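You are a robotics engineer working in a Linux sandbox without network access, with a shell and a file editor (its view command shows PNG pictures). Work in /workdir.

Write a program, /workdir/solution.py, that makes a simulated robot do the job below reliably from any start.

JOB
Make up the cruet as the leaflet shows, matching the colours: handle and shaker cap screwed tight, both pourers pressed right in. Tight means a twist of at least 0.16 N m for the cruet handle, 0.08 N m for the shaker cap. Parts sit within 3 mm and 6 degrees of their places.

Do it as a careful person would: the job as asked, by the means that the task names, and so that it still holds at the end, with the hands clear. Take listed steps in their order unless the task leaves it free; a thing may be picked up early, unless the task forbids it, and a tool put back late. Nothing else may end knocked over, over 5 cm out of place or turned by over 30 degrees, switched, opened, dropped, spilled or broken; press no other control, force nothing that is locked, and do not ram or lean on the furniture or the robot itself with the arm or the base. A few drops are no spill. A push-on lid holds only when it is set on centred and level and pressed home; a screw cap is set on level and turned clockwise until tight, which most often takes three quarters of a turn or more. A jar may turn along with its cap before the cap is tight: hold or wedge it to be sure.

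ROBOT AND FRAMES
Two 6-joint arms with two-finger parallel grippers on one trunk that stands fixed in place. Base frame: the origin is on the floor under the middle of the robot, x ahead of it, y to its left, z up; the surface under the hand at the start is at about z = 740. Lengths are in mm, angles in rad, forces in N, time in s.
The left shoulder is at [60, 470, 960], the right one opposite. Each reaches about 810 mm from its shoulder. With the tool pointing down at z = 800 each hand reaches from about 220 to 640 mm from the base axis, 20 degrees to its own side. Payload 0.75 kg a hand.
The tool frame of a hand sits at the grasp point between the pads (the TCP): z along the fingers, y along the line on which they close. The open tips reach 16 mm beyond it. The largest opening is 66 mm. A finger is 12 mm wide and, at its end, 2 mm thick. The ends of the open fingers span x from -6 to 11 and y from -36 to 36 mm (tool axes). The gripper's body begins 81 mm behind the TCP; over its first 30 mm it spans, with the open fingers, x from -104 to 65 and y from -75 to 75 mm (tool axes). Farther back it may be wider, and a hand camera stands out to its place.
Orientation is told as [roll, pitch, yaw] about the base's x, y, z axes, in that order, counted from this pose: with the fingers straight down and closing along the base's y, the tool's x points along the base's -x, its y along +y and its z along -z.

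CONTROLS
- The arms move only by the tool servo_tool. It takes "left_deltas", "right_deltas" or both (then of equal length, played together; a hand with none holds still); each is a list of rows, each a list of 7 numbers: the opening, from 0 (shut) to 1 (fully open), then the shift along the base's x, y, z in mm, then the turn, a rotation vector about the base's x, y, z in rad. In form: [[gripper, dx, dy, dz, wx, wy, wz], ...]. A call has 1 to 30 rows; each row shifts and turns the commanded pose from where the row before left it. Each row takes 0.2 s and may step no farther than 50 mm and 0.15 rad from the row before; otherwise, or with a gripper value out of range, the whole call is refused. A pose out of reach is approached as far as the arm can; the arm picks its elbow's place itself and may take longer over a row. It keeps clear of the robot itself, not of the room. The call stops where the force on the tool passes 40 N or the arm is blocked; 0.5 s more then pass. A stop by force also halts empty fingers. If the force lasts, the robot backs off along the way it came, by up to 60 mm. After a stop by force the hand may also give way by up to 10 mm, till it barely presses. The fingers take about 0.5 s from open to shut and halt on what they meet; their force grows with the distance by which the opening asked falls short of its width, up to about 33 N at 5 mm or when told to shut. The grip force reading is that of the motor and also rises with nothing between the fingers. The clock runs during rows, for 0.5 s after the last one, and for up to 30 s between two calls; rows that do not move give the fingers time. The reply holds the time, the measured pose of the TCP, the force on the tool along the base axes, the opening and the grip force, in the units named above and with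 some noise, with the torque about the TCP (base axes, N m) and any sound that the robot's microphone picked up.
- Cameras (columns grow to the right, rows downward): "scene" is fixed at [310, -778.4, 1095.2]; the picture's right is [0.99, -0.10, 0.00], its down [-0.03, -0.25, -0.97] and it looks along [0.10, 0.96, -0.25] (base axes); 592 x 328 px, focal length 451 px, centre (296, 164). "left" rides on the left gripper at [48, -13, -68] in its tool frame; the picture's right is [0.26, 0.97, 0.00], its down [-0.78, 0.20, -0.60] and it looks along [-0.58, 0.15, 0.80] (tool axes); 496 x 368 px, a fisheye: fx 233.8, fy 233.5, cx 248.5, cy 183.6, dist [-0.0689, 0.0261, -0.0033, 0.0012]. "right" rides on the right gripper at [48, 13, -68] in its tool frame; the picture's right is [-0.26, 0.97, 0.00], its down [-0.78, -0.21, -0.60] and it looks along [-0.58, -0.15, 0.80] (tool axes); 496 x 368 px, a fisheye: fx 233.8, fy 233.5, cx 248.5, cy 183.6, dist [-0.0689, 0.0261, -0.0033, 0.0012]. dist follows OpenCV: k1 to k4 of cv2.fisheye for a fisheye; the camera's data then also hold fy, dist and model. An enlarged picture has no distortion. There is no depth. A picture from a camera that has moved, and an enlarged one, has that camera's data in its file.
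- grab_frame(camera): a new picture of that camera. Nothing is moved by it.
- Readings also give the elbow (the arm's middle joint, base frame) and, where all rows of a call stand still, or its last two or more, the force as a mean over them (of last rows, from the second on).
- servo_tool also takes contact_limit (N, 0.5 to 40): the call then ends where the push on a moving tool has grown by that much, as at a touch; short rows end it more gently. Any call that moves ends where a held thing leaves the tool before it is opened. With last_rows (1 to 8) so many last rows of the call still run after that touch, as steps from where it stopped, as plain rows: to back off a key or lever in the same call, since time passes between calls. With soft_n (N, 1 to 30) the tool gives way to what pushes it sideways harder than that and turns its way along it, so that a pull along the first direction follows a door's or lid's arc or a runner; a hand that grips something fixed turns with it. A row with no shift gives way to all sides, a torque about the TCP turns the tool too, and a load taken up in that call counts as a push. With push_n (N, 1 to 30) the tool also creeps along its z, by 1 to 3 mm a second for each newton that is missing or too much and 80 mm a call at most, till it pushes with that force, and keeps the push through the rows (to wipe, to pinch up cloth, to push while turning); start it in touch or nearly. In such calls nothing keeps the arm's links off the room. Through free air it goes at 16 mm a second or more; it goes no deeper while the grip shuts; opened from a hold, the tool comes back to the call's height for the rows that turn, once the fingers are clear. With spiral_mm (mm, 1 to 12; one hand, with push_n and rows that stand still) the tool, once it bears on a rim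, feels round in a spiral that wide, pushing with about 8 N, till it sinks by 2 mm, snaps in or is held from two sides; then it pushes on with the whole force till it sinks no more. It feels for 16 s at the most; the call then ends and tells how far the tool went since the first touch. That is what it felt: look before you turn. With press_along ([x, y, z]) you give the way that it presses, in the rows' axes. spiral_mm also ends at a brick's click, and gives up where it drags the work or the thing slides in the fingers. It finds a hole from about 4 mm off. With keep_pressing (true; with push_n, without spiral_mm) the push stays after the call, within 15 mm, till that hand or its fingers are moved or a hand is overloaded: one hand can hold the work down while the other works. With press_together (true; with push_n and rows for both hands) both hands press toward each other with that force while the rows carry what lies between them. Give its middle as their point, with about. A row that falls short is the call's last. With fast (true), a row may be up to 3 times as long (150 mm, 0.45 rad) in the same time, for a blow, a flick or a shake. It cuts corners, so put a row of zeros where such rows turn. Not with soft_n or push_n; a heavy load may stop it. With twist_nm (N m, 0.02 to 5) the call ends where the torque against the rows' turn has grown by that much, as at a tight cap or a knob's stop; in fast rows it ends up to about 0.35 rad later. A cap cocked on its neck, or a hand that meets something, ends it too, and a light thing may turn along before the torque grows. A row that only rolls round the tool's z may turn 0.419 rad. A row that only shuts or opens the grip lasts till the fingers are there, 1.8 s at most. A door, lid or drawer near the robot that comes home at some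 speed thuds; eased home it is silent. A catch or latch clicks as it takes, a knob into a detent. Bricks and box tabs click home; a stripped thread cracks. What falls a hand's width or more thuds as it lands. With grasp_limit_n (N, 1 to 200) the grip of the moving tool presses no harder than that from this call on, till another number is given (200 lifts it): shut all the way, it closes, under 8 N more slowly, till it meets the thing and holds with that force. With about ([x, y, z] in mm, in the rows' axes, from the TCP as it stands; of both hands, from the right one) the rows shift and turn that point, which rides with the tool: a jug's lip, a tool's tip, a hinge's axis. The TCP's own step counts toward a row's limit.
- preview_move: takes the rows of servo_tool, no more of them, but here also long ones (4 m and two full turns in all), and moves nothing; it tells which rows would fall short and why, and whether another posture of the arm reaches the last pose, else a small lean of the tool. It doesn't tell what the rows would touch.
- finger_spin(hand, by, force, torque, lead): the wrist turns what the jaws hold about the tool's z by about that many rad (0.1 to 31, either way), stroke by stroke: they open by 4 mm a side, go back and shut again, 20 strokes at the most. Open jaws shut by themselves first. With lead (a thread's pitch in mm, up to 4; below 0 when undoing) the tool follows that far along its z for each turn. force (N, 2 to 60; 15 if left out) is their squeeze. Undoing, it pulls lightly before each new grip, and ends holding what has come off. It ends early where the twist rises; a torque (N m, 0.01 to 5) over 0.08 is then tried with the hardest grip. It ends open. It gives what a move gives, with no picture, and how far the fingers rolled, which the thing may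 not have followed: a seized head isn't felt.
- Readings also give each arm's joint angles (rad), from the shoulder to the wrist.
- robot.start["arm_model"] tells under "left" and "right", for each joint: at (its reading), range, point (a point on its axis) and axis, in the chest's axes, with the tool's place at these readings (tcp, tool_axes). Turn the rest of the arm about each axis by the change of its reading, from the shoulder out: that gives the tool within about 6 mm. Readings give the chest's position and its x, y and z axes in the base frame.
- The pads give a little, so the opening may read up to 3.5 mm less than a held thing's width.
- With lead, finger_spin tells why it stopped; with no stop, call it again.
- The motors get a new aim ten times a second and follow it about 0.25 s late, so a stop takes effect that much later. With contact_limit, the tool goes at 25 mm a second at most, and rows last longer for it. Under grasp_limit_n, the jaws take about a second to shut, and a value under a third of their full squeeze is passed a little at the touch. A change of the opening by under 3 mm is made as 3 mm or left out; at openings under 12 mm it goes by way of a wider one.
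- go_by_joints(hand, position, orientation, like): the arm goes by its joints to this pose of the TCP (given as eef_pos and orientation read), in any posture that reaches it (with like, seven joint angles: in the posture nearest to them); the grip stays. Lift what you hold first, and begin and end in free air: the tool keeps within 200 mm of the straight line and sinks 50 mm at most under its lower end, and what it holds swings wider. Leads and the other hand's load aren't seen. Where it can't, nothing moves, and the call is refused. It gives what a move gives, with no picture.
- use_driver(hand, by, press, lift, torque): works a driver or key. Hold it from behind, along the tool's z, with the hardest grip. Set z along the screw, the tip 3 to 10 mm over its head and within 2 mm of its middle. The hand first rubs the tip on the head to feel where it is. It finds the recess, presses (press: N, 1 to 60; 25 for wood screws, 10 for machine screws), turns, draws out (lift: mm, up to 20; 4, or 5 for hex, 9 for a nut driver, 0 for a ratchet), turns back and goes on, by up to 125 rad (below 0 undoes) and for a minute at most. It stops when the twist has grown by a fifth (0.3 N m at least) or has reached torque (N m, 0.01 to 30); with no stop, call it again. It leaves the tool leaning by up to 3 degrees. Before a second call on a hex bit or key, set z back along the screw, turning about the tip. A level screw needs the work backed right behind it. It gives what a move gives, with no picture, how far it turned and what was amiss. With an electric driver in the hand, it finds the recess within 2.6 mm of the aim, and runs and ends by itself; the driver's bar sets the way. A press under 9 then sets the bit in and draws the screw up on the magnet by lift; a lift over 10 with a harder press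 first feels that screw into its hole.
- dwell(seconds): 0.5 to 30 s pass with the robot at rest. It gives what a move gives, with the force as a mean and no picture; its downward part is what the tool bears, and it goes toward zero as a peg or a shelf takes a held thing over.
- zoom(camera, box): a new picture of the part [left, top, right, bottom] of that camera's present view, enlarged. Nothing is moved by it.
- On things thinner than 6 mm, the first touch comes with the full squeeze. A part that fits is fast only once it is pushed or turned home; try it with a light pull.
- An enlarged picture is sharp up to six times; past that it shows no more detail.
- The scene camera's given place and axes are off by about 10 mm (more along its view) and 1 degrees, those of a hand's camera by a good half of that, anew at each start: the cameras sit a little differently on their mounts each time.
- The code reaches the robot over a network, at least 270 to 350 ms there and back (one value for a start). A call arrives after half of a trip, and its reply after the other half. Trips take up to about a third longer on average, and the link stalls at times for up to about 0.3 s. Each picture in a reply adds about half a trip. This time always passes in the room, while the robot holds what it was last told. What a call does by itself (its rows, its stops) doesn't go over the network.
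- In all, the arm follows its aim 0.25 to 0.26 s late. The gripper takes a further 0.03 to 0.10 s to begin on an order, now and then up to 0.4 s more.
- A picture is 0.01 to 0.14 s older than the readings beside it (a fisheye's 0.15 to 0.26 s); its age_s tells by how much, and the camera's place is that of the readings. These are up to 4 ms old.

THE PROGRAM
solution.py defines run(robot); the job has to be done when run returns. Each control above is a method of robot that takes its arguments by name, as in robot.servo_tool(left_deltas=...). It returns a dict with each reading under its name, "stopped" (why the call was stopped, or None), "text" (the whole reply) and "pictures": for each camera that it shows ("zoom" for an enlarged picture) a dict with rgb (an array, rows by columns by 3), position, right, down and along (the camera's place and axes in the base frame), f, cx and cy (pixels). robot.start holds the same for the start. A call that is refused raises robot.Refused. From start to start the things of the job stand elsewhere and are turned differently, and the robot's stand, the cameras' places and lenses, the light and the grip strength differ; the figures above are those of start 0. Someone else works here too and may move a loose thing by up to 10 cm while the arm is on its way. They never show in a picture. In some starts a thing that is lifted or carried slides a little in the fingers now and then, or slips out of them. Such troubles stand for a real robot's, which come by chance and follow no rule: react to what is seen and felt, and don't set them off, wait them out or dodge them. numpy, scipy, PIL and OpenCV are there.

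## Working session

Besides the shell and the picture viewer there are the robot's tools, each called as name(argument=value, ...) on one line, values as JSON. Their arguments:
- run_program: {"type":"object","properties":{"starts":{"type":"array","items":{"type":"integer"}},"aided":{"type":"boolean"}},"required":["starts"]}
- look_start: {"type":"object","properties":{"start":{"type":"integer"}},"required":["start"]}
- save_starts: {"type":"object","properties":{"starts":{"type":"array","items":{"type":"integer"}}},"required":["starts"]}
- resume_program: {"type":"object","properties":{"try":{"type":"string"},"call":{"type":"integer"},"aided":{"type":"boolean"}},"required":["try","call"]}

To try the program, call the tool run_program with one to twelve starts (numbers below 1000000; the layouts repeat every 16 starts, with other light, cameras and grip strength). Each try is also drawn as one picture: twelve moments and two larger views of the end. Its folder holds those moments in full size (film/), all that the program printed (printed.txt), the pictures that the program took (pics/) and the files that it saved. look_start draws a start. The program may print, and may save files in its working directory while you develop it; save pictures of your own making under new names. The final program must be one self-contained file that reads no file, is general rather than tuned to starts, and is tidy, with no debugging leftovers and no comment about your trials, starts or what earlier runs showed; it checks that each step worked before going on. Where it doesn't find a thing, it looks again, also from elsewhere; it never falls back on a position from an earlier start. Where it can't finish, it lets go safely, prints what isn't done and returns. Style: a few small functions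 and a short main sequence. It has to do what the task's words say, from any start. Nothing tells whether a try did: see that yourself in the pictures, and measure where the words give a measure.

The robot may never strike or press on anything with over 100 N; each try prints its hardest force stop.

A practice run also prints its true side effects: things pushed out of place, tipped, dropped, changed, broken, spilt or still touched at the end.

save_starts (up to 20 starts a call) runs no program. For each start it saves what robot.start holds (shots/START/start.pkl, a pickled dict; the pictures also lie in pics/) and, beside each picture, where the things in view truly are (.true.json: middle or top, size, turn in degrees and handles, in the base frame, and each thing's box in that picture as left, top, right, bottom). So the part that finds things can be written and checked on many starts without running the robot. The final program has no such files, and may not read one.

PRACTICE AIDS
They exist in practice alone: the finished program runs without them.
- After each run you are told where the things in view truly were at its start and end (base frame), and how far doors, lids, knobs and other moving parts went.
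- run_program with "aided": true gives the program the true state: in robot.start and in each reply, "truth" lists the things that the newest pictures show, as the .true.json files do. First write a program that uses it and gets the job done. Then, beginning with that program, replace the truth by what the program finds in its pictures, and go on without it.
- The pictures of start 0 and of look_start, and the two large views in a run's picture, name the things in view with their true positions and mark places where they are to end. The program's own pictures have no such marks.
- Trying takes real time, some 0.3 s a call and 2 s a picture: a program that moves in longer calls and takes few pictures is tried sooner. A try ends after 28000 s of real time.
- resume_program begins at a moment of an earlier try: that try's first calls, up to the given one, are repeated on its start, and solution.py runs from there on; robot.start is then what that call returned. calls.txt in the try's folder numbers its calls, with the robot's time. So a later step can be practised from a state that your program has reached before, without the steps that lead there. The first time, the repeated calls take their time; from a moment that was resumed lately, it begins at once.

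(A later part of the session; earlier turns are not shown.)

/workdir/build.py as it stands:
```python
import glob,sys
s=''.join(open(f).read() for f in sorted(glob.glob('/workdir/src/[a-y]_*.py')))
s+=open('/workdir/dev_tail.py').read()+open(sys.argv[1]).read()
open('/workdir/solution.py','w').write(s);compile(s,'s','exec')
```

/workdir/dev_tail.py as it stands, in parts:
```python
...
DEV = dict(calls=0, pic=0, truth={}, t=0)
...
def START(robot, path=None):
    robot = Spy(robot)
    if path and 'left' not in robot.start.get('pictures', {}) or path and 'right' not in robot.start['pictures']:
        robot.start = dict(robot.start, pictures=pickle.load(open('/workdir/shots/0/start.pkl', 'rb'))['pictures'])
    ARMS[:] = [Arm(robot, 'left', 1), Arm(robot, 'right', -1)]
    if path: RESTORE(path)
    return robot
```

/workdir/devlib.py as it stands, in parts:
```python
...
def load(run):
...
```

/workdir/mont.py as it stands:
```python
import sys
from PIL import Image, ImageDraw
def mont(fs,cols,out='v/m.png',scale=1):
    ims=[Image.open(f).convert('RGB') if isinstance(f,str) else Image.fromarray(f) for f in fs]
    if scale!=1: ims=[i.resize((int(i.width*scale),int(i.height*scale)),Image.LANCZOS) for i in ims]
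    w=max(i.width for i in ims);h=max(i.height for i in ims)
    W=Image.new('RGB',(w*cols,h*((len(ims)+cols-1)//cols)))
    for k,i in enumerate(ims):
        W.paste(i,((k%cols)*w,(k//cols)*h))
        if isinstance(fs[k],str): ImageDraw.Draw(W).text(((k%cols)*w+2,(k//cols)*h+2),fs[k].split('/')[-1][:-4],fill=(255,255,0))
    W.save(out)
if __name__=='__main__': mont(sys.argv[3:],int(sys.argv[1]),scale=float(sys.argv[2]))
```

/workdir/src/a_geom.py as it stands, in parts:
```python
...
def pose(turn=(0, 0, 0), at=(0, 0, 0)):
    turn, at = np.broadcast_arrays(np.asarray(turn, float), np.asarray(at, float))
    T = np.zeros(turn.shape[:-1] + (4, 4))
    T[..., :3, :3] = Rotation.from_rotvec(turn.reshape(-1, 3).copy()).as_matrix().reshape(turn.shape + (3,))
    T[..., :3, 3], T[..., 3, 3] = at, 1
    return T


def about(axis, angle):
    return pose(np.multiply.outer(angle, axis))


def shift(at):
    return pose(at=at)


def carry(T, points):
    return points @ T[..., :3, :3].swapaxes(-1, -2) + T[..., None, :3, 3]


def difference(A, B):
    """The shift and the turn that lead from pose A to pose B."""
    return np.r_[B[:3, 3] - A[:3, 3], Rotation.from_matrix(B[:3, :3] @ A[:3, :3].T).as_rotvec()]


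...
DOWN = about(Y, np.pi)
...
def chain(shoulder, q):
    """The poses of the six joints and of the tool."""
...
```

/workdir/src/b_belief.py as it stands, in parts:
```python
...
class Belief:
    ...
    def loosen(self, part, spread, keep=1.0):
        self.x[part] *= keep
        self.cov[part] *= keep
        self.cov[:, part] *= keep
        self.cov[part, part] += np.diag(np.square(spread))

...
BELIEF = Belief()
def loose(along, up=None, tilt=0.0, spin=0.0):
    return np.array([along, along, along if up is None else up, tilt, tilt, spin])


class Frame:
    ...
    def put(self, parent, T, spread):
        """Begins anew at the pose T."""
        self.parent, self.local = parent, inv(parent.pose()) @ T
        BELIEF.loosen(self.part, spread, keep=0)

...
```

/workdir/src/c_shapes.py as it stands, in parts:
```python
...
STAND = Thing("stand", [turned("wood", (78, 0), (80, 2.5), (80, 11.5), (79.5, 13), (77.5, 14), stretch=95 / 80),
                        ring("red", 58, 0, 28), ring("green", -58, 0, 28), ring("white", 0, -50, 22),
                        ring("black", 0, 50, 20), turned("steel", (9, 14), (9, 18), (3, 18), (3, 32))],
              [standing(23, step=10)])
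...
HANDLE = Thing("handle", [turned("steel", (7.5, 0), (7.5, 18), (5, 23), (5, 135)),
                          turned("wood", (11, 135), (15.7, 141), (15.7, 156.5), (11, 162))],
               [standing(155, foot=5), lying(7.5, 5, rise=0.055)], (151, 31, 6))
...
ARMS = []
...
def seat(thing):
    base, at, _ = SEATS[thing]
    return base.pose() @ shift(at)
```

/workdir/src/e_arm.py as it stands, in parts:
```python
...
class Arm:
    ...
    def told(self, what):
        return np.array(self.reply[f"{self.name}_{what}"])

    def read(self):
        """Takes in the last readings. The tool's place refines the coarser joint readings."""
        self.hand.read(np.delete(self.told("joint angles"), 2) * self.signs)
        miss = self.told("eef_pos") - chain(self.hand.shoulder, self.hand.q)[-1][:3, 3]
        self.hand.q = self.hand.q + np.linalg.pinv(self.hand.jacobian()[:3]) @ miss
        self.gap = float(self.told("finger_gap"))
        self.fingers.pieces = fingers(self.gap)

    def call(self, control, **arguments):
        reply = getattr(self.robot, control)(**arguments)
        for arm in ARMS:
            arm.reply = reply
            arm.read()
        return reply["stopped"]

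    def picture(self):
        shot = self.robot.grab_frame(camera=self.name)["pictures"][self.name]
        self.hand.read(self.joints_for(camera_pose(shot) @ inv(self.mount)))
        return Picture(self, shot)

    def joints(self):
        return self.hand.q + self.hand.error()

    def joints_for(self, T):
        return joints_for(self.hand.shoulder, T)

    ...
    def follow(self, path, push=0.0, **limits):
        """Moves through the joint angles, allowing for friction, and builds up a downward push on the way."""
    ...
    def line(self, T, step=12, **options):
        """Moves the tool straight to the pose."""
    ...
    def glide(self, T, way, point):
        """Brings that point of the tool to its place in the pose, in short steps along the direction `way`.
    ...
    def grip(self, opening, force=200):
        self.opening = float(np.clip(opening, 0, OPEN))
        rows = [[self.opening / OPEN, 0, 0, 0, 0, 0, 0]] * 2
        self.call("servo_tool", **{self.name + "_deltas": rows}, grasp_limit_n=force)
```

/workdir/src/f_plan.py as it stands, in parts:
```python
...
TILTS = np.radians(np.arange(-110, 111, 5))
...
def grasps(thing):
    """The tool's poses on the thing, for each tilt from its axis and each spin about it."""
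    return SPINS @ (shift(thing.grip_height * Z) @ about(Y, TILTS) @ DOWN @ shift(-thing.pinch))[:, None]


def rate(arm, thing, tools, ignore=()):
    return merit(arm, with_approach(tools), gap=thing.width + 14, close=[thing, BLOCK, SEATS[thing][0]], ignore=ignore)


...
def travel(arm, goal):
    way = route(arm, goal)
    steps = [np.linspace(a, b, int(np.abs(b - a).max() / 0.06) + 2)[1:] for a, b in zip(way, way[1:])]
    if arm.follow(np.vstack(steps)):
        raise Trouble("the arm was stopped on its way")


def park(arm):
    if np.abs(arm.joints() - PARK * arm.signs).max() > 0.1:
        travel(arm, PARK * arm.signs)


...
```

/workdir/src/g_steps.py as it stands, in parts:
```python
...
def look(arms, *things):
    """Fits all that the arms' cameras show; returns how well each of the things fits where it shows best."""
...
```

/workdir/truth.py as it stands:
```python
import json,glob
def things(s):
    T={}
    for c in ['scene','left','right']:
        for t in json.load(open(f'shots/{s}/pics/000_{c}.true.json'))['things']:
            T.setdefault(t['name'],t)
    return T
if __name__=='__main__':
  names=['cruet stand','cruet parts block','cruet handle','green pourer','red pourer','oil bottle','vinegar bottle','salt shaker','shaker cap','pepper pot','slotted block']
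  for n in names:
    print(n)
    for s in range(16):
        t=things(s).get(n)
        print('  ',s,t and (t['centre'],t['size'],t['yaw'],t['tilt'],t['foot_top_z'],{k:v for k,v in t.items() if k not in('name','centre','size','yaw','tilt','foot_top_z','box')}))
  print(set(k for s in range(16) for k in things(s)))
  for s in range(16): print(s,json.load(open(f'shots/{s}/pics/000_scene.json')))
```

```bash
cd /workdir; cat > an14.py <<'E'
exec(open('devlib.py').read())
np.set_printoptions(precision=1)
L=pickle.load(open('runs/010_start17/log.pkl','rb'))
def resid(aim,q):
    out=[]
    for j in range(6):
        best=(9e9,0)
        for F in np.arange(0,16)/1000:
            y=aim[0,j];Y_=[]
            for a in aim[:,j]:
                y=np.clip(y,a-F,a+F);Y_.append(y)
            best=min(best,((np.array(Y_)-q[:,j])[3:].std()*1000,F*1000))
        out.append(best)
    return np.array(out).T
for name,side in(('left',1),('right',-1)):
    l=[x for x in L if x[0]==name];sh=np.array([60,470*side,960]);aim=np.array([x[3] for x in l]);q=np.array([x[5] for x in l])
    T=chain(sh,aim)[-1]
    print(name,*resid(aim,q))
    for s in (.005,.01,.02,np.radians(1),np.radians(.5)):
      for ps in (.01,1):
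        e=Rotation.from_matrix((T@DOWN)[:,:3,:3]).as_euler('xyz');e=np.round(e/s)*s
        T2=pose(Rotation.from_euler('xyz',e).as_rotvec(),np.round(T[:,:3,3]/ps)*ps)@DOWN
        print('  euler',round(s,4),ps,*resid(joints_for(sh,T2),q))
    # regress wrist residuals on the others' trailing errors
    E=(aim-q)*1000;E-=E.mean(0);D=np.diff(aim,axis=0,prepend=aim[:1])*1000
    for j in (3,4,5):
        A=np.c_[np.delete(E,j,1),D,np.ones(len(E))];c=np.linalg.lstsq(A,E[:,j],rcond=None)[0];print(j,E[:,j].std().round(1),(E[:,j]-A@c).std().round(1),(c*100).round(0))
E
python3 an14.py
```

```text
left [1.7 2.2 3.8 2.6 4.1 3.2] [ 5. 13.  7.  2.  1.  5.]
  euler 0.005 0.01 [1.6 2.3 3.8 2.9 4.4 3.1] [ 5. 13.  7.  3.  2.  6.]
  euler 0.005 1 [1.7 2.4 3.9 2.9 4.4 3.3] [ 5. 14.  7.  3.  2.  6.]
  euler 0.01 0.01 [2.  2.8 4.4 3.8 5.3 4.2] [ 5. 13.  8.  3.  3.  7.]
  euler 0.01 1 [2.  3.1 5.1 3.8 5.5 4.2] [ 5. 13.  9.  3.  3.  7.]
  euler 0.02 0.01 [3.  3.7 6.8 7.6 8.6 7.8] [ 5. 15. 11.  7.  7. 11.]
  euler 0.02 1 [3.1 3.6 7.1 7.7 8.7 7.9] [ 5. 15. 11.  7.  6. 11.]
  euler 0.0175 0.01 [2.8 3.2 5.9 6.6 7.7 6.6] [ 6. 15. 11.  5.  4.  8.]
  euler 0.0175 1 [2.9 3.5 5.9 6.6 7.6 6.6] [ 5. 15. 12.  5.  5.  9.]
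  euler 0.0087 0.01 [1.7 2.4 4.  3.1 5.  3.9] [ 5. 14.  7.  3.  2.  6.]
  euler 0.0087 1 [1.7 2.7 4.5 3.1 5.  3.9] [ 5. 14.  8.  3.  2.  6.]
3 3.4 2.4 [-11.   4.   1.  -8. -23.  10.  -2.  -1.  19.   0.   5.   3.]
4 4.3 3.5 [-13.   9. -16. -17.   0.   4.   5.   9.   6.  13.  -2.   4.]
5 5.5 3.5 [ 11.  -3. -22. -50.   1.  -6.   5.   8.   9.  -1.  32.  -3.]
right [1.7 2.7 2.7 2.5 2.8 2.9] [4. 9. 7. 3. 1. 3.]
  euler 0.005 0.01 [1.7 2.7 2.8 3.  3.3 3.6] [4. 9. 8. 3. 2. 3.]
  euler 0.005 1 [2.  2.8 3.  2.9 3.3 3.6] [4. 9. 8. 3. 2. 4.]
  euler 0.01 0.01 [1.9 3.  4.  3.5 4.5 3.8] [4. 9. 7. 4. 2. 6.]
  euler 0.01 1 [2.1 3.2 4.2 3.5 4.6 3.8] [4. 9. 7. 4. 2. 6.]
  euler 0.02 0.01 [3.  3.9 4.5 5.3 6.8 6.7] [ 5. 11.  8.  7.  5.  9.]
  euler 0.02 1 [3.2 3.9 4.3 5.3 6.7 6.8] [ 5. 11.  8.  7.  5.  9.]
  euler 0.0175 0.01 [2.3 3.6 4.6 5.4 5.1 5.7] [6. 9. 9. 5. 4. 8.]
  euler 0.0175 1 [2.5 3.9 5.  5.4 5.2 5.8] [6. 9. 9. 5. 4. 8.]
  euler 0.0087 0.01 [2.1 2.9 3.6 3.2 3.8 4.1] [4. 9. 8. 3. 1. 4.]
  euler 0.0087 1 [2.3 3.  3.8 3.2 3.9 4.4] [4. 9. 8. 3. 1. 3.]
3 3.5 2.4 [  2.   4.   8.  12. -36.  -3.  -1.  -2.  24.  -1.  14.   8.]
4 3.0 2.3 [  2.   4. -16.  11.   9.   0.  -2.  11.  -3.  14.  -1. -14.]
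5 4.2 2.8 [  7.   7.  15. -47.  13.  -0.  -6.  -5.   6.   2.  32.   1.]
```

```bash
cd /workdir; cat > m2.py <<'E'
def run(robot):
    robot=START(robot);arm=ARMS[0]
    aim=np.array([-0.75,0.45,1.35,0.2,1.1,-0.4]);T=chain(arm.hand.shoulder,aim)[-1]@DOWN
    arm.call("go_by_joints", hand=arm.name, position=T[:3, 3].tolist(), orientation=Rotation.from_matrix(T[:3, :3]).as_euler("xyz").tolist(), like=np.insert(aim * arm.signs, 2, 0).tolist())
    for j,s in ((4,2),(4,-2),(3,2),(2,2),(5,2),(0,2)):
        E=[]
        for k in range(22):
            new=aim+np.eye(6)[j]*s/1000;d=difference(*chain(arm.hand.shoulder,np.array([aim,new]))[-1]);aim=new
            arm.call('servo_tool',left_deltas=[[1,*d.tolist()]]);E.append((aim-arm.hand.q)*1000)
        print('joint',j,s)
        for r in np.array(E).T: print(' '.join('%3.0f'%v for v in r))
E
python3 build.py m2.py
```

```text
(no output)
```

run_program(starts=[17], aided=true)

```text
start 17: the program ran to its end; ended at 142 s after 133 calls; force stops 0; side effects: none; picture: runs/015_start17/film.png
truly, at the start (base frame, mm): cruet stand middle [351.0, 85.0, 756.0], turned -97.0 degrees; oil bottle middle [481.0, 235.0, 793.0], turned 90.0 degrees; vinegar bottle middle [412.0, -127.0, 793.0], turned -18.0 degrees; salt shaker middle [402.0, 271.0, 767.0], turned -80.0 degrees; pepper pot middle [539.0, -120.0, 769.0], turned 74.0 degrees; cruet handle middle [543.0, 75.0, 826.0], turned 90.0 degrees; green pourer middle [565.0, 216.0, 751.0], turned -118.0 degrees; red pourer middle [485.0, 77.0, 751.0], turned 164.0 degrees; shaker cap middle [276.0, 248.0, 747.0], turned 85.0 degrees; cruet parts block middle [543.0, 75.0, 751.0], turned -90.0 degrees; burner bar middle [533.0, -208.0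, 775.0], turned -90.0 degrees; burner bar middle [533.0, -242.0, 775.0], turned -90.0 degrees; burner bar middle [533.0, -276.0, 775.0], turned -90.0 degrees; slotted block middle [533.0, -242.0, 751.0], turned -90.0 degrees
truly, at the end (base frame, mm): cruet stand middle [351.0, 85.0, 756.0], turned -97.0 degrees; oil bottle middle [481.0, 235.0, 793.0], turned 90.0 degrees; vinegar bottle middle [412.0, -127.0, 793.0], turned -18.0 degrees; salt shaker middle [402.0, 271.0, 767.0], turned -80.0 degrees; pepper pot middle [539.0, -120.0, 769.0], turned 74.0 degrees; cruet handle middle [543.0, 75.0, 826.0], turned 90.0 degrees; green pourer middle [565.0, 216.0, 751.0], turned -118.0 degrees; red pourer middle [485.0, 77.0, 751.0], turned 164.0 degrees; shaker cap middle [276.0, 248.0, 747.0], turned 85.0 degrees; cruet parts block middle [543.0, 75.0, 751.0], turned -90.0 degrees; cruet leaflet middle [725.0, 83.0, 873.0], turned -86.0 degrees; burner bar middle [533.0, -208.0, 775.0], turned -90.0 degrees; burner bar middle [533.0, -242.0, 775.0], turned -90.0 degrees; burner bar middle [533.0, -276.0, 775.0], turned -90.0 degrees; slotted block middle [533.0, -242.0, 751.0], turned -90.0 degrees
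-13 -12 -12 -12 -12 -11 -11 -11 -11 -11 -11 -10 -10  -9 -10 -10 -10 -10  -9  -9  -9
  3   3   3   3   5   5   5   3   3   3   5   5   5   5   3   3   3   3   3   3   5   5
 -1  -3  -7  -9  -6  -8 -10   1  -3  -9  -7  -9   4  -1  -4  -5  -7  -3  -5  -7  -4  -6
  1   1   1   1   1   1   1   1   1   1   1   1   0   0   0   0   0   0   0   0   0   0
joint 3 2
  0   0   1   1   1   0   0  -0   1   0   0   0   0   0   0   0   0   0   0   1   1   1
-15 -15 -15 -16 -16 -16 -15 -15 -15 -15 -15 -16 -16 -16 -15 -15 -15 -15 -15 -15 -15 -15
 -8  -8  -8  -8  -8  -7  -7  -8  -8  -8  -8  -9  -9  -9 -10 -10 -10 -10 -10 -10 -10 -11
  3   5   7   7   9   8  10   7   7   7   9  -1   1   3   5   3   5   4   6   4   6   8
 -7  -7  -6  -7  -7  -7  -7   4  -0   2   2   1   1   1  -0  -0  -0  -0  -0  -1  -1  -0
  0   0   0   0   0   0   0   0   0   0   0   0   0   0   0   1   1   1   1   1   1   0
joint 2 2
  1   0   1   1   1   1   1   1   1   1   1   1   1   1   1   1   1   1   1   1   1   1
-15 -15 -15 -15 -15 -16 -16 -16 -16 -16 -16 -15 -15 -16 -16 -15 -15 -15 -15 -16 -14 -14
 -8  -7  -7  -5  -3  -6  -7  -6  -5  -4  -5  -6  -7  -6  -5 -14 -12 -10 -11 -12 -12 -10
  8   8   3   3   1   1   1   1   1   1   1   1   1   1   1   1   1   1   1   1   1   1
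  0   2  -7  -7  -5  -0   3   1   1   0   0   2   1  -0   0   7  -1  -1   3   6  -0  -0
 -2  -2   0   0   0   0   0   0   0   0   0   0   0   0   0   0   0   0   0   0   0   0
joint 5 2
  1   1   1   2   2   2   2   2   2   2   2   2   2   2   2   2   2   2   2   2   2   2
-14 -14 -15 -15 -14 -14 -14 -14 -14 -14 -14 -14 -14 -14 -14 -14 -14 -14 -14 -14 -14 -14
-11 -11 -14 -15 -15 -16 -16 -16 -16 -16 -17 -17 -17 -17 -17 -17 -16 -16 -16 -16 -16 -16
  1   1  -0  -2  -2  -2  -2  -2  -2  -2  -4  -4  -4  -4  -4  -4  -0   0  -0  -0  -2  -2
  0   0   6   6   6   7   7   2   2   2   5   5   5   5   5   5  -0  -0   0   0   0   0
  2   4   6   8  10  12  14  10  12  14   8  10  12  14  16  18   4   4   6   8  10  12
joint 0 2
  4   6   8   9   7   7   9   9   8   9  10   9  10  10   9  11   9   8   9   9   9  10
-14 -14 -14 -14 -14 -14 -14 -13 -14 -14 -13 -13 -14 -13 -13 -14 -13 -13 -14 -13 -13 -13
-16 -16 -15 -15 -16 -16 -16 -18 -17 -18 -18 -18 -18 -19 -19 -18 -18 -19 -18 -19 -18 -19
 -2  -2  -2  -2  -2  -0  -0  -1   0   1  -2  -2  -2  -2  -2  -2   0   1   1   1   0  -0
  0   2   3   3   6   7   7   9   9  11  11  11  11  13   5   2   6   7   6   6   4   4
 12   9   7   4   4   4   4   4   4   2   4   4   4   4   4   2   2   2   2   2   0   0
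```

```bash
cd /workdir; cat runs/015*/printed.txt | head -24
```

```text
joint 4 2
  4   4   4   4   4   4   4   4   3   3   3   3   2   2   2   2   2   2   2   2   2   2
 -9  -9  -9  -9 -10 -10 -10 -10 -10 -10 -11 -11 -11 -12 -12 -12 -13 -11 -11 -12 -12 -13
-17 -16 -15 -15 -15 -15 -14 -14 -14 -15 -14 -14 -15 -14 -13 -13 -13 -15 -15 -15 -14 -13
 -1  -1  -1  -1  -1  -1  -1  -1   1   1   6   6   6   3   3   3   3   3   3   3   3   3
  1  -2  -1   1   4   4   4   4   6  10   2   4  -0  -0  -1   1   3  -0   2   4  -0   1
  8   8   8   8   8   8   8   8   8   8   3   3   1   1   1   1   1   1   1   1   1   1
joint 4 -2
  2   2   2   2   1   1   1   2   1   1   1   1   1   1   1   0   0   1   1   1   0   0
-13 -13 -13 -13 -13 -13 -13 -13 -13 -13 -13 -13 -14 -14 -14 -14 -14 -15 -15 -15 -14 -15
-13 -13 -12 -12 -12 -12 -11 -11 -11 -11 -11 -11 -10 -10  -9 -10 -10 -10 -10  -9  -9  -9
  3   3   3   3   5   5   5   3   3   3   5   5   5   5   3   3   3   3   3   3   5   5
 -1  -3  -7  -9  -6  -8 -10   1  -3  -9  -7  -9   4  -1  -4  -5  -7  -3  -5  -7  -4  -6
  1   1   1   1   1   1   1   1   1   1   1   1   0   0   0   0   0   0   0   0   0   0
joint 3 2
  0   0   1   1   1   0   0  -0   1   0   0   0   0   0   0   0   0   0   0   1   1   1
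-15 -15 -15 -16 -16 -16 -15 -15 -15 -15 -15 -16 -16 -16 -15 -15 -15 -15 -15 -15 -15 -15
 -8  -8  -8  -8  -8  -7  -7  -8  -8  -8  -8  -9  -9  -9 -10 -10 -10 -10 -10 -10 -10 -11
  3   5   7   7   9   8  10   7   7   7   9  -1   1   3   5   3   5   4   6   4   6   8
 -7  -7  -6  -7  -7  -7  -7   4  -0   2   2   1   1   1  -0  -0  -0  -0  -0  -1  -1  -0
  0   0   0   0   0   0   0   0   0   0   0   0   0   0   0   1   1   1   1   1   1   0
joint 2 2
  1   0   1   1   1   1   1   1   1   1   1   1   1   1   1   1   1   1   1   1   1   1
-15 -15 -15 -15 -15 -16 -16 -16 -16 -16 -16 -15 -15 -16 -16 -15 -15 -15 -15 -16 -14 -14
```

```bash
cd /workdir; cat > an15.py <<'E'
exec(open('devlib.py').read())
np.set_printoptions(precision=1)
txt=open(glob.glob('runs/015*/printed.txt')[0]).read().split('\n')
aim=np.array([-0.75,0.45,1.35,0.2,1.1,-0.4]);A=[];E=[]
for b,(j,s) in enumerate(((4,2),(4,-2),(3,2),(2,2),(5,2),(0,2))):
    e=np.array([[float(v) for v in l.split()] for l in txt[b*7+1:b*7+7]]).T
    for k in range(22): aim=aim+np.eye(6)[j]*s/1000;A.append(aim);E.append(e[k])
A=np.array(A);Q=A-np.array(E)/1000;sh=np.array([60,470,960]);T=chain(sh,A)[-1];M=chain(sh,Q)[-1]
eu=lambda T:Rotation.from_matrix((T@DOWN)[:,:3,:3]).as_euler('xyz')*1000
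a,m=eu(T),eu(M)
for k in list(range(0,66))+list(range(88,132)): print(k,a[k],m[k],(Q[k]-Q[0])*1000,(M[k,:3,3]-T[k,:3,3]))
E
python3 an15.py | cut -c1-150
```

```text
0 [  93.2 -289.9 -432.7] [ 100.  -267.2 -431.4] [0. 0. 0. 0. 0. 0.] [ -4.5   1.5 -10.4]
1 [  94.  -288.  -432.5] [ 101.6 -263.6 -430.8] [ 0.  0. -1.  0.  5.  0.] [ -4.7   1.8 -10.1]
2 [  94.7 -286.2 -432.3] [ 101.6 -263.6 -430.6] [ 0.  0. -2.  0.  6.  0.] [-4.3  1.5 -9.7]
3 [  95.4 -284.4 -432.2] [ 101.6 -263.6 -430.6] [ 0.  0. -2.  0.  6.  0.] [-4.1  1.2 -9.7]
4 [  96.1 -282.5 -432. ] [ 101.6 -263.6 -430.8] [ 0.  1. -2.  0.  5.  0.] [ -3.7   0.8 -10. ]
5 [  96.9 -280.7 -431.8] [ 102.3 -261.7 -430.6] [ 0.  1. -2.  0.  7.  0.] [ -3.7   0.8 -10. ]
6 [  97.6 -278.9 -431.6] [ 102.7 -260.9 -430.3] [ 0.  1. -3.  0.  9.  0.] [-3.5  0.6 -9.7]
7 [  98.3 -277.  -431.4] [ 103.5 -259.  -430.1] [ 0.  1. -3.  0. 11.  0.] [-3.5  0.6 -9.7]
8 [  99.  -275.2 -431.2] [ 101.6 -258.4 -428.1] [ 1.  1. -3. -2. 11.  0.] [-3.2  0.4 -9.7]
9 [  99.8 -273.4 -431. ] [ 101.2 -259.3 -428.4] [ 1.  1. -2. -2.  9.  0.] [-2.8  0.  -9.8]
10 [ 100.5 -271.5 -430.9] [ 101.4 -248.1 -430.1] [ 1.  2. -3. -7. 19.  5.] [ -4.3   0.4 -10.5]
11 [ 101.2 -269.7 -430.7] [ 101.4 -248.1 -430.1] [ 1.  2. -3. -7. 19.  5.] [ -4.1   0.1 -10.4]
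12 [ 102.  -267.9 -430.5] [ 104.4 -241.5 -430.7] [ 2.  2. -2. -7. 25.  7.] [ -4.5   1.3 -10.9]
13 [ 102.7 -266.  -430.3] [ 108.  -240.6 -431.9] [ 2.  3. -3. -4. 27.  7.] [ -3.9   1.5 -11. ]
14 [ 103.4 -264.2 -430.1] [ 108.8 -238.8 -431.5] [ 2.  3. -4. -4. 30.  7.] [ -3.9   1.5 -10.7]
15 [ 104.1 -262.4 -429.9] [ 108.8 -238.8 -431.5] [ 2.  3. -4. -4. 30.  7.] [ -3.6   1.2 -10.6]
16 [ 104.9 -260.6 -429.7] [ 109.1 -237.8 -431.6] [ 2.  4. -4. -4. 30.  7.] [ -3.4   0.9 -11. ]
17 [ 105.6 -258.7 -429.5] [ 110.9 -233.2 -431.1] [ 2.  2. -2. -4. 35.  7.] [ -4.1   1.7 -10.7]
18 [ 106.3 -256.9 -429.3] [ 110.9 -233.2 -431.1] [ 2.  2. -2. -4. 35.  7.] [ -3.8   1.4 -10.7]
19 [ 107.  -255.1 -429.1] [ 111.3 -232.3 -431.2] [ 2.  3. -2. -4. 35.  7.] [ -3.6   1.1 -11.1]
20 [ 107.8 -253.2 -428.9] [ 113.1 -227.7 -430.5] [ 2.  3. -3. -4. 41.  7.] [ -3.9   1.5 -10.9]
21 [ 108.5 -251.4 -428.7] [ 113.5 -226.8 -430.4] [ 2.  4. -4. -4. 42.  7.] [ -3.6   1.2 -11. ]
22 [ 107.8 -253.2 -428.9] [ 113.5 -226.8 -430.4] [ 2.  4. -4. -4. 42.  7.] [ -3.9   1.5 -11.1]
23 [ 107.  -255.1 -429.1] [ 113.5 -226.8 -430.4] [ 2.  4. -4. -4. 42.  7.] [ -4.2   1.8 -11.2]
24 [ 106.3 -256.9 -429.3] [ 113.9 -226.  -430.1] [ 2.  4. -5. -4. 44.  7.] [ -4.5   2.2 -11. ]
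25 [ 105.6 -258.7 -429.5] [ 113.9 -226.  -430.1] [ 2.  4. -5. -4. 44.  7.] [ -4.7   2.5 -11.1]
26 [ 104.9 -260.6 -429.7] [ 110.2 -229.9 -428.7] [ 3.  4. -5. -6. 39.  7.] [ -4.3   2.2 -11.1]
27 [ 104.1 -262.4 -429.9] [ 110.2 -229.9 -428.7] [ 3.  4. -5. -6. 39.  7.] [ -4.5   2.5 -11.1]
28 [ 103.4 -264.2 -430.1] [ 109.9 -230.9 -428.6] [ 3.  4. -6. -6. 39.  7.] [ -4.6   2.6 -10.9]
29 [ 102.7 -266.  -430.3] [ 107.  -243.4 -431.9] [ 2.  4. -6. -4. 26.  7.] [ -3.2   0.8 -10.5]
30 [ 102.  -267.9 -430.5] [ 107.7 -241.5 -430.7] [ 3.  4. -6. -4. 28.  7.] [ -3.4   1.8 -10.6]
31 [ 101.2 -269.7 -430.7] [ 109.2 -237.9 -430.3] [ 3.  4. -6. -4. 32.  7.] [ -4.2   2.7 -10.8]
32 [ 100.5 -271.5 -430.9] [ 105.8 -240.9 -429.7] [ 3.  4. -6. -6. 28.  7.] [ -4.2   2.2 -10.8]
33 [  99.8 -273.4 -431. ] [ 105.8 -240.9 -429.7] [ 3.  4. -6. -6. 28.  7.] [ -4.5   2.5 -10.9]
34 [  99.  -275.2 -431.2] [ 100.6 -254.6 -432.2] [ 3.  5. -7. -6. 13.  8.] [ -2.6   0.4 -10.6]
35 [  98.3 -277.  -431.4] [ 101.7 -251.8 -431.9] [ 3.  5. -7. -6. 16.  8.] [ -3.2   1.1 -10.8]
36 [  97.6 -278.9 -431.6] [ 103.6 -252.5 -432.7] [ 3.  5. -8. -4. 17.  8.] [ -3.2   1.6 -10.6]
37 [  96.9 -280.7 -431.8] [ 103.6 -252.4 -431.9] [ 4.  5. -7. -4. 16.  8.] [ -3.2   2.3 -10.9]
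38 [  96.1 -282.5 -432. ] [ 103.6 -252.4 -431.9] [ 4.  5. -7. -4. 16.  8.] [ -3.4   2.6 -11. ]
39 [  95.4 -284.4 -432.2] [ 101.7 -257.  -433.6] [ 3.  6. -7. -4. 10.  8.] [ -3.3   1.7 -11.4]
40 [  94.7 -286.2 -432.3] [ 101.7 -257.  -433.6] [ 3.  6. -7. -4. 10.  8.] [ -3.5   2.  -11.5]
41 [  94.  -288.  -432.5] [ 101.4 -257.9 -433.5] [ 3.  6. -8. -4. 10.  8.] [ -3.6   2.1 -11.3]
42 [  93.2 -289.9 -432.7] [  97.4 -262.8 -431.9] [ 4.  5. -8. -6.  5.  8.] [ -3.1   1.8 -10.7]
43 [  92.5 -291.7 -432.9] [  97.7 -261.9 -432. ] [ 4.  6. -8. -6.  5.  8.] [ -3.4   2.1 -11.3]
44 [  94.4 -292.3 -433.9] [ 101.5 -263.1 -433.8] [ 4.  6. -9. -2.  6.  8.] [ -3.    2.3 -10.9]
45 [  96.4 -292.9 -434.9] [ 101.5 -263.1 -433.8] [ 4.  6. -9. -2.  6.  8.] [ -3.3   2.  -11. ]
46 [  98.3 -293.5 -435.9] [ 101.2 -264.1 -434.9] [ 3.  6. -9. -2.  5.  8.] [ -3.7   1.2 -11. ]
47 [ 100.2 -294.1 -436.9] [ 103.8 -262.8 -435.9] [ 3.  7. -9.  0.  6.  8.] [ -3.9   1.4 -11.6]
48 [ 102.2 -294.7 -438. ] [ 103.8 -262.8 -435.9] [ 3.  7. -9.  0.  6.  8.] [ -4.1   1.2 -11.7]
49 [ 104.1 -295.3 -439. ] [ 106.3 -264.6 -436.3] [  4.   7. -10.   3.   6.   8.] [ -3.5   1.5 -11.3]
50 [ 106.  -295.9 -440. ] [ 106.  -265.6 -436.2] [  4.   6. -10.   3.   6.   8.] [ -3.7   1.3 -10.9]
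51 [ 108.  -296.5 -441. ] [ 107.1 -276.2 -439.9] [ 4.  6. -9.  8. -5.  8.] [ -2.1   0.2 -10.6]
52 [ 109.9 -297.1 -442. ] [ 110.5 -273.1 -441.5] [ 3.  6. -9. 10. -1.  8.] [ -3.    0.4 -10.8]
53 [ 111.9 -297.7 -443.1] [ 111.7 -275.5 -441.7] [ 4.  6. -9. 12. -3.  8.] [ -2.4   0.5 -10.7]
54 [ 113.8 -298.3 -444.1] [ 111.7 -275.5 -441.7] [ 4.  6. -9. 12. -3.  8.] [ -2.6   0.2 -10.8]
55 [ 115.8 -298.9 -445.1] [ 124.2 -276.2 -447.9] [ 4.  7. -8. 24. -2.  8.] [ -1.7   1.8 -11.3]
56 [ 117.7 -299.5 -446.1] [ 124.2 -276.2 -447.9] [ 4.  7. -8. 24. -2.  8.] [ -1.9   1.5 -11.4]
57 [ 119.6 -300.  -447.2] [ 124.2 -276.2 -447.9] [ 4.  7. -8. 24. -2.  8.] [ -2.2   1.3 -11.5]
58 [ 121.6 -300.6 -448.2] [ 124.5 -275.3 -447.8] [ 4.  6. -7. 24. -1.  8.] [ -2.8   1.4 -11.4]
59 [ 123.5 -301.2 -449.2] [ 128.1 -276.6 -448.8] [ 4.  6. -7. 28. -1.  7.] [ -2.5   1.6 -11.4]
60 [ 125.5 -301.8 -450.3] [ 128.1 -276.6 -448.8] [ 4.  6. -7. 28. -1.  7.] [ -2.7   1.4 -11.4]
61 [ 127.4 -302.3 -451.3] [ 131.  -277.4 -450.4] [ 4.  6. -7. 31. -1.  7.] [ -2.6   1.5 -11.4]
62 [ 129.4 -302.9 -452.3] [ 131.  -277.4 -450.4] [ 4.  6. -7. 31. -1.  7.] [ -2.9   1.3 -11.5]
63 [ 131.3 -303.5 -453.4] [ 135.2 -277.7 -453.3] [ 3.  6. -7. 35. -0.  7.] [ -3.1   1.2 -11.4]
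64 [ 133.3 -304.1 -454.4] [ 135.2 -277.7 -453.3] [ 3.  6. -7. 35. -0.  7.] [ -3.3   1.  -11.5]
65 [ 135.2 -304.6 -455.4] [ 135.4 -277.5 -454.6] [ 3.  6. -6. 35. -1.  8.] [ -3.6   0.8 -11.9]
88 [ 149.  -262.2 -461.2] [ 154.9 -238.3 -461.5] [ 3.  5. 38. 42. -1.  8.] [ -3.    1.9 -10.8]
89 [ 149.5 -261.9 -463.2] [ 154.9 -238.3 -461.5] [ 3.  5. 38. 42. -1.  8.] [ -3.    1.9 -10.8]
90 [ 150.1 -261.6 -465.3] [ 154.9 -240.2 -463.1] [ 3.  6. 41. 43. -7.  8.] [ -2.7   1.7 -12. ]
91 [ 150.6 -261.3 -467.3] [ 157.1 -239.7 -465.2] [ 2.  6. 42. 45. -7.  8.] [ -3.    1.7 -12.3]
92 [ 151.1 -261.  -469.4] [ 156.8 -240.7 -465.2] [ 2.  5. 42. 45. -7.  8.] [ -3.    1.7 -11.8]
93 [ 151.6 -260.7 -471.4] [ 156.7 -240.6 -465.4] [ 2.  5. 43. 45. -8.  8.] [ -3.1   1.7 -12.1]
94 [ 152.2 -260.4 -473.5] [ 156.7 -240.6 -465.4] [ 2.  5. 43. 45. -8.  8.] [ -3.1   1.7 -12.1]
95 [ 152.7 -260.1 -475.5] [ 159.9 -235.2 -470.7] [ 2.  5. 43. 45. -3. 14.] [ -3.7   2.5 -12.2]
96 [ 153.2 -259.8 -477.6] [ 159.9 -235.2 -470.7] [ 2.  5. 43. 45. -3. 14.] [ -3.7   2.5 -12.2]
97 [ 153.7 -259.5 -479.6] [ 159.9 -235.2 -470.7] [ 2.  5. 43. 45. -3. 14.] [ -3.7   2.5 -12.2]
98 [ 154.3 -259.2 -481.7] [ 162.9 -236.2 -480.4] [ 2.  5. 44. 47. -6. 22.] [ -3.3   2.4 -12.4]
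99 [ 154.8 -258.9 -483.7] [ 162.9 -236.2 -480.4] [ 2.  5. 44. 47. -6. 22.] [ -3.3   2.4 -12.4]
100 [ 155.3 -258.6 -485.7] [ 162.9 -236.2 -480.4] [ 2.  5. 44. 47. -6. 22.] [ -3.3   2.4 -12.4]
101 [ 155.8 -258.2 -487.8] [ 162.9 -236.2 -480.4] [ 2.  5. 44. 47. -6. 22.] [ -3.3   2.4 -12.4]
102 [ 156.4 -257.9 -489.8] [ 162.9 -236.2 -480.4] [ 2.  5. 44. 47. -6. 22.] [ -3.3   2.4 -12.4]
103 [ 156.9 -257.6 -491.9] [ 162.9 -236.2 -480.4] [ 2.  5. 44. 47. -6. 22.] [ -3.3   2.4 -12.4]
104 [ 157.4 -257.3 -493.9] [ 164.3 -228.9 -493.7] [ 2.  5. 43. 43. -1. 38.] [ -4.2   2.5 -12.4]
105 [ 157.9 -257.  -496. ] [ 164.7 -228.6 -495.8] [ 2.  5. 43. 43. -1. 40.] [ -4.2   2.5 -12.4]
106 [ 158.4 -256.7 -498. ] [ 164.7 -228.6 -495.8] [ 2.  5. 43. 43. -1. 40.] [ -4.2   2.5 -12.4]
107 [ 159.  -256.4 -500. ] [ 164.7 -228.6 -495.8] [ 2.  5. 43. 43. -1. 40.] [ -4.2   2.5 -12.4]
108 [ 159.5 -256.  -502.1] [ 166.6 -229.1 -496.8] [ 2.  5. 43. 45. -1. 40.] [ -4.    2.8 -12.3]
109 [ 160.  -255.7 -504.1] [ 166.6 -229.1 -496.8] [ 2.  5. 43. 45. -1. 40.] [ -4.    2.8 -12.3]
110 [ 160.  -255.7 -502.1] [ 166.6 -229.1 -496.8] [ 2.  5. 43. 45. -1. 40.] [ -4.6   2.  -12.3]
111 [ 160.  -255.7 -500.1] [ 166.7 -230.4 -500.1] [ 2.  5. 43. 45. -3. 43.] [ -5.    0.8 -12.2]
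112 [ 160.  -255.7 -498.1] [ 166.6 -232.  -502.3] [ 2.  5. 42. 45. -4. 45.] [ -5.3  -0.3 -11.9]
113 [ 160.  -255.7 -496.1] [ 167.3 -231.5 -504.3] [ 3.  5. 42. 45. -4. 48.] [ -5.6  -0.7 -11.9]
114 [ 160.  -255.7 -494.1] [ 166.6 -233.3 -500.9] [ 7.  5. 43. 45. -7. 48.] [ -4.8  -0.2 -12.1]
115 [ 160.  -255.7 -492.1] [ 164.4 -233.8 -498. ] [ 9.  5. 43. 43. -8. 48.] [ -4.9  -0.6 -12.1]
116 [ 160.  -255.7 -490.1] [ 164.4 -233.8 -498. ] [ 9.  5. 43. 43. -8. 48.] [ -5.5  -1.4 -12.1]
117 [ 160.  -255.7 -488.1] [ 164.9 -234.9 -496.9] [ 11.   4.  45.  44. -10.  48.] [ -5.5  -1.2 -12.2]
118 [ 160.  -255.7 -486.1] [ 164.  -234.6 -493.3] [ 14.   5.  44.  43. -10.  48.] [ -5.2  -1.1 -12.4]
119 [ 160.  -255.7 -484.1] [ 163.1 -234.9 -494.2] [ 15.   5.  45.  42. -12.  50.] [ -5.5  -1.8 -12.7]
120 [ 160.  -255.7 -482.1] [ 165.3 -236.9 -492.7] [ 16.   4.  45.  45. -12.  48.] [ -5.4  -1.9 -12.1]
121 [ 160.  -255.7 -480.1] [ 165.3 -236.9 -489.7] [ 19.   4.  45.  45. -12.  48.] [ -5.1  -1.5 -12.1]
122 [ 160.  -255.7 -478.1] [ 165.5 -236.  -488.8] [ 20.   5.  45.  45. -12.  48.] [ -5.5  -1.8 -12.6]
123 [ 160.  -255.7 -476.1] [ 164.9 -237.8 -487.1] [ 22.   4.  46.  45. -14.  48.] [ -5.4  -2.  -12.3]
124 [ 160.  -255.7 -474.1] [ 167.4 -230.4 -482.8] [25.  4. 46. 45. -6. 48.] [ -6.1  -0.4 -12.6]
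125 [ 160.  -255.7 -472.1] [ 168.8 -227.3 -484.3] [25.  5. 45. 45. -3. 50.] [ -6.9  -1.  -12.9]
126 [ 160.  -255.7 -470.1] [ 165.4 -231.5 -479.9] [29.  4. 45. 43. -7. 50.] [ -6.   -1.  -12.3]
127 [ 160.  -255.7 -468.1] [ 164.4 -231.3 -476.6] [32.  4. 46. 42. -8. 50.] [ -5.9  -0.7 -12.6]
128 [ 160.  -255.7 -466.1] [ 164.7 -230.3 -475.4] [33.  5. 45. 42. -7. 50.] [ -6.2  -1.1 -12.9]
129 [ 160.  -255.7 -464.1] [ 164.7 -230.3 -473.4] [35.  4. 46. 42. -7. 50.] [ -6.4  -1.  -12.7]
130 [ 160.  -255.7 -462.1] [ 166.5 -229.4 -473.6] [37.  4. 45. 43. -5. 52.] [ -6.3  -0.8 -12.4]
131 [ 160.  -255.7 -460.1] [ 166.7 -228.4 -472.7] [38.  4. 46. 43. -5. 52.] [ -6.8  -1.  -12.7]
```

```bash
cd /workdir; cat > m2.py <<'E'
def tr():
    ARMS[0].picture();T=DEV['truth'];print('   TRUE',*[(T[n]['centre'],T[n]['yaw'],T[n]['tilt']) for n in('cruet stand','cruet handle')])
def run(robot):
    robot=START(robot,'/workdir/runs/013_start17/mark064.pkl')
    arm=ARMS[0];thing=HANDLE
    arm.aim=arm.aim
    arm.grip(thing.width+14);thing.put(STAND,shift(4.5*Z)@seat(thing),loose(1,1,.01))
    arm.line(shift(10*Z)@arm.hand.pose());park(ARMS[1])
    G=grasps(thing)[np.argmin(np.abs(TILTS+np.radians(10)))]
    sc=rate(arm,thing,thing.pose()@G);print(sc.round(1))
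    best=max(((a,n) for a in range(36) for n in range(1,19) if all(sc[(a-k)%36]>.5 for k in range(n+1)) and np.abs(np.diff(arm.joints_for(thing.pose()@G[(a-np.arange(n+1))%36]),axis=0)).max()<1),key=lambda o:o[1]);print(best)
    a,n=best
    for s in range(4):
        look([arm],thing)
        T=thing.pose()@G[a]
        travel(arm,arm.joints_for(T@shift(-25*Z)));look([arm],thing);T=thing.pose()@G[a]
        arm.glide(T,T[:3,2],thing.pinch);arm.grip(0);print('gap',arm.gap);tr()
        for k in range(n//3):
            c=thing.pose()[:3,3];P=shift(c)@about(Z,-np.radians([5,10,15,20,25,30]))@shift(-c)@arm.hand.pose()
            st=arm.follow(arm.joints_for(P),push=5,twist_nm=0.3)
            print('  stroke',st,arm.told('contact_force'),arm.told('ft_torque'),carry(arm.hand.pose(),thing.pinch[None]).round(1));tr()
            if st: print(arm.reply['text']);break
        arm.follow(arm.joints()[None]);arm.grip(thing.width+14);arm.line(arm.hand.pose()@shift(-25*Z))
        BELIEF.loosen(STAND.part,loose(2,0,0,.1));BELIEF.loosen(thing.part,loose(0,1.5))
        if st: break
E
python3 build.py m2.py
```

```text
(no output)
```

resume_program(try="013_start17", call=64, aided=true)

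```text
start 17: the program ran to its end; ended at 319 s after 114 calls; force stops 0; side effects: none; picture: runs/016_start17/film.png
truly, at the start (base frame, mm): cruet stand middle [351.0, 85.0, 756.0], turned -97.0 degrees; oil bottle middle [481.0, 235.0, 793.0], turned 90.0 degrees; vinegar bottle middle [412.0, -127.0, 793.0], turned -18.0 degrees; salt shaker middle [402.0, 271.0, 767.0], turned -80.0 degrees; pepper pot middle [539.0, -120.0, 769.0], turned 74.0 degrees; cruet handle middle [543.0, 75.0, 826.0], turned 90.0 degrees; green pourer middle [565.0, 216.0, 751.0], turned -118.0 degrees; red pourer middle [485.0, 77.0, 751.0], turned 164.0 degrees; shaker cap middle [276.0, 248.0, 747.0], turned 85.0 degrees; cruet parts block middle [543.0, 75.0, 751.0], turned -90.0 degrees; burner bar middle [533.0, -208.0, 775.0], turned -90.0 degrees; burner bar middle [533.0, -242.0, 775.0], turned -90.0 degrees; burner bar middle [533.0, -276.0, 775.0], turned -90.0 degrees; slotted block middle [533.0, -242.0, 751.0], turned -90.0 degrees
truly, at the end (base frame, mm): cruet stand middle [369.0, 82.0, 756.0], turned -102.0 degrees; oil bottle middle [481.0, 235.0, 793.0], turned 90.0 degrees; vinegar bottle middle [412.0, -127.0, 793.0], turned -18.0 degrees; salt shaker middle [402.0, 271.0, 767.0], turned -80.0 degrees; pepper pot middle [539.0, -120.0, 769.0], turned 74.0 degrees; cruet handle middle [369.0, 82.0, 841.0], turned -7.0 degrees; green pourer middle [565.0, 216.0, 751.0], turned -118.0 degrees; red pourer middle [485.0, 77.0, 751.0], turned 164.0 degrees; shaker cap middle [276.0, 248.0, 747.0], turned 85.0 degrees; cruet parts block middle [539.0, 76.0, 751.0], turned -90.0 degrees; cruet leaflet middle [725.0, 83.0, 873.0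], turned -86.0 degrees; burner bar middle [533.0, -208.0, 775.0], turned -90.0 degrees; burner bar middle [533.0, -242.0, 775.0], turned -90.0 degrees; burner bar middle [533.0, -276.0, 775.0], turned -90.0 degrees; slotted block middle [533.0, -242.0, 751.0], turned -90.0 degrees; burner frame middle [555.0, -450.0, 794.0], turned -90.0 degrees
 842.0], -5.0, 0)
  stroke None [-6.7  5.8  3.4] [-0.01 -0.29  0.12] [[360.1  87.8 910.8]]
   TRUE ([363.0, 86.0, 756.0], -104.0, 0) ([363.0, 86.0, 842.0], -35.0, 0)
  stroke None [-7.   4.5  4.2] [-0.07 -0.11  0.11] [[359.9  87.9 910.5]]
   TRUE ([363.0, 86.0, 756.0], -104.0, 0) ([363.0, 86.0, 842.0], -66.0, 0)
  stroke None [-8.   5.1  2. ] [-0.31 -0.16  0.15] [[360.   88.  910.3]]
   TRUE ([363.0, 86.0, 756.0], -104.0, 0) ([363.0, 86.0, 842.0], -96.0, 0)
  stroke None [-7.9  5.4  4.3] [0.2  0.01 0.14] [[362.  90. 910.]]
   TRUE ([365.0, 88.0, 756.0], -105.0, 0) ([365.0, 88.0, 842.0], -126.0, 0)
  stroke None [-10.4  10.7   5.6] [-0.18  0.    0.12] [[363.1  89.4 910. ]]
   TRUE ([366.0, 88.0, 756.0], -106.0, 0) ([366.0, 88.0, 842.0], -156.0, 0)
  stroke None [-9.6  9.6  3.8] [ 0.09 -0.2   0.12] [[364.2  87.1 910.3]]
   TRUE ([366.0, 85.0, 756.0], -104.0, 0) ([367.0, 85.0, 842.0], 174.0, 0)
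  look 7 left stand 0.77 oilbot 0.76 saltsh 0.81 handle 0.80
  route 383
  look 8 left stand 0.73 partsb 0.90 oilbot 0.66 vinegar 0.71 saltsh 0.82 greenp 0.56 redpou 0.37 handle 0.78
    glide 24.9 [-3.1 -0.9 -0.3 -3.6  9.5 -5.8] [ 0.9 -0.8  3. ]
    glide 18.0 [-1.2 -1.1 -0.  -8.5 -0.9 -8.5] [0.3 1.  3.2]
    glide 12.4 [-0.5  0.9 -0.2  1.5 -2.1 -8.3] [ 1.5 -0.8  3.7]
    glide 8.4 [ 0.8 -0.2  0.1  0.4 -3.3 -7.7] [ 0.6 -0.4  2.3]
    glide 4.3 [ 1.5 -0.8  0.3 -7.9 -5.  -5.9] [-0.8  2.9  1.6]
    glide 1.1 [ 1.2 -0.8  0.3 -9.9 -4.2 -5.1] [-3.   3.7  1.2]
    glide 0.2 [-0.5  1.4 -0.2  1.8  5.1 -1.6] [ 1.1 -1.7  2.6]
gap 30.6
   TRUE ([367.0, 82.0, 756.0], -102.0, 0) ([367.0, 82.0, 842.0], 174.0, 0)
  stroke None [-5.7  5.1  2.1] [-0.09 -0.26  0.11] [[364.7  82.9 911. ]]
   TRUE ([367.0, 82.0, 756.0], -102.0, 0) ([367.0, 82.0, 842.0], 144.0, 0)
  stroke None [-7.1  4.6  2.1] [-0.04 -0.05  0.08] [[364.2  82.7 911. ]]
   TRUE ([367.0, 82.0, 756.0], -102.0, 0) ([367.0, 82.0, 841.0], 113.0, 0)
  stroke None [-7.5  5.5  2. ] [ 0.   -0.08  0.13] [[363.6  83.4 910.7]]
   TRUE ([367.0, 82.0, 756.0], -102.0, 0) ([367.0, 82.0, 841.0], 83.0, 0)
  stroke None [-10.    6.6   3.1] [-0.3  -0.01  0.12] [[363.8  84.2 910.3]]
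   TRUE ([368.0, 82.0, 756.0], -102.0, 0) ([368.0, 82.0, 841.0], 53.0, 0)
  stroke None [-8.8  8.3  2.6] [-0.17  0.06  0.08] [[364.3  84.8 910.5]]
   TRUE ([368.0, 83.0, 756.0], -102.0, 0) ([368.0, 83.0, 841.0], 23.0, 0)
  stroke None [-9.8  8.   4.2] [ 0.21 -0.25  0.11] [[365.4  85.  910.4]]
   TRUE ([368.0, 82.0, 756.0], -102.0, 0) ([369.0, 82.0, 841.0], -7.0, 0)
```

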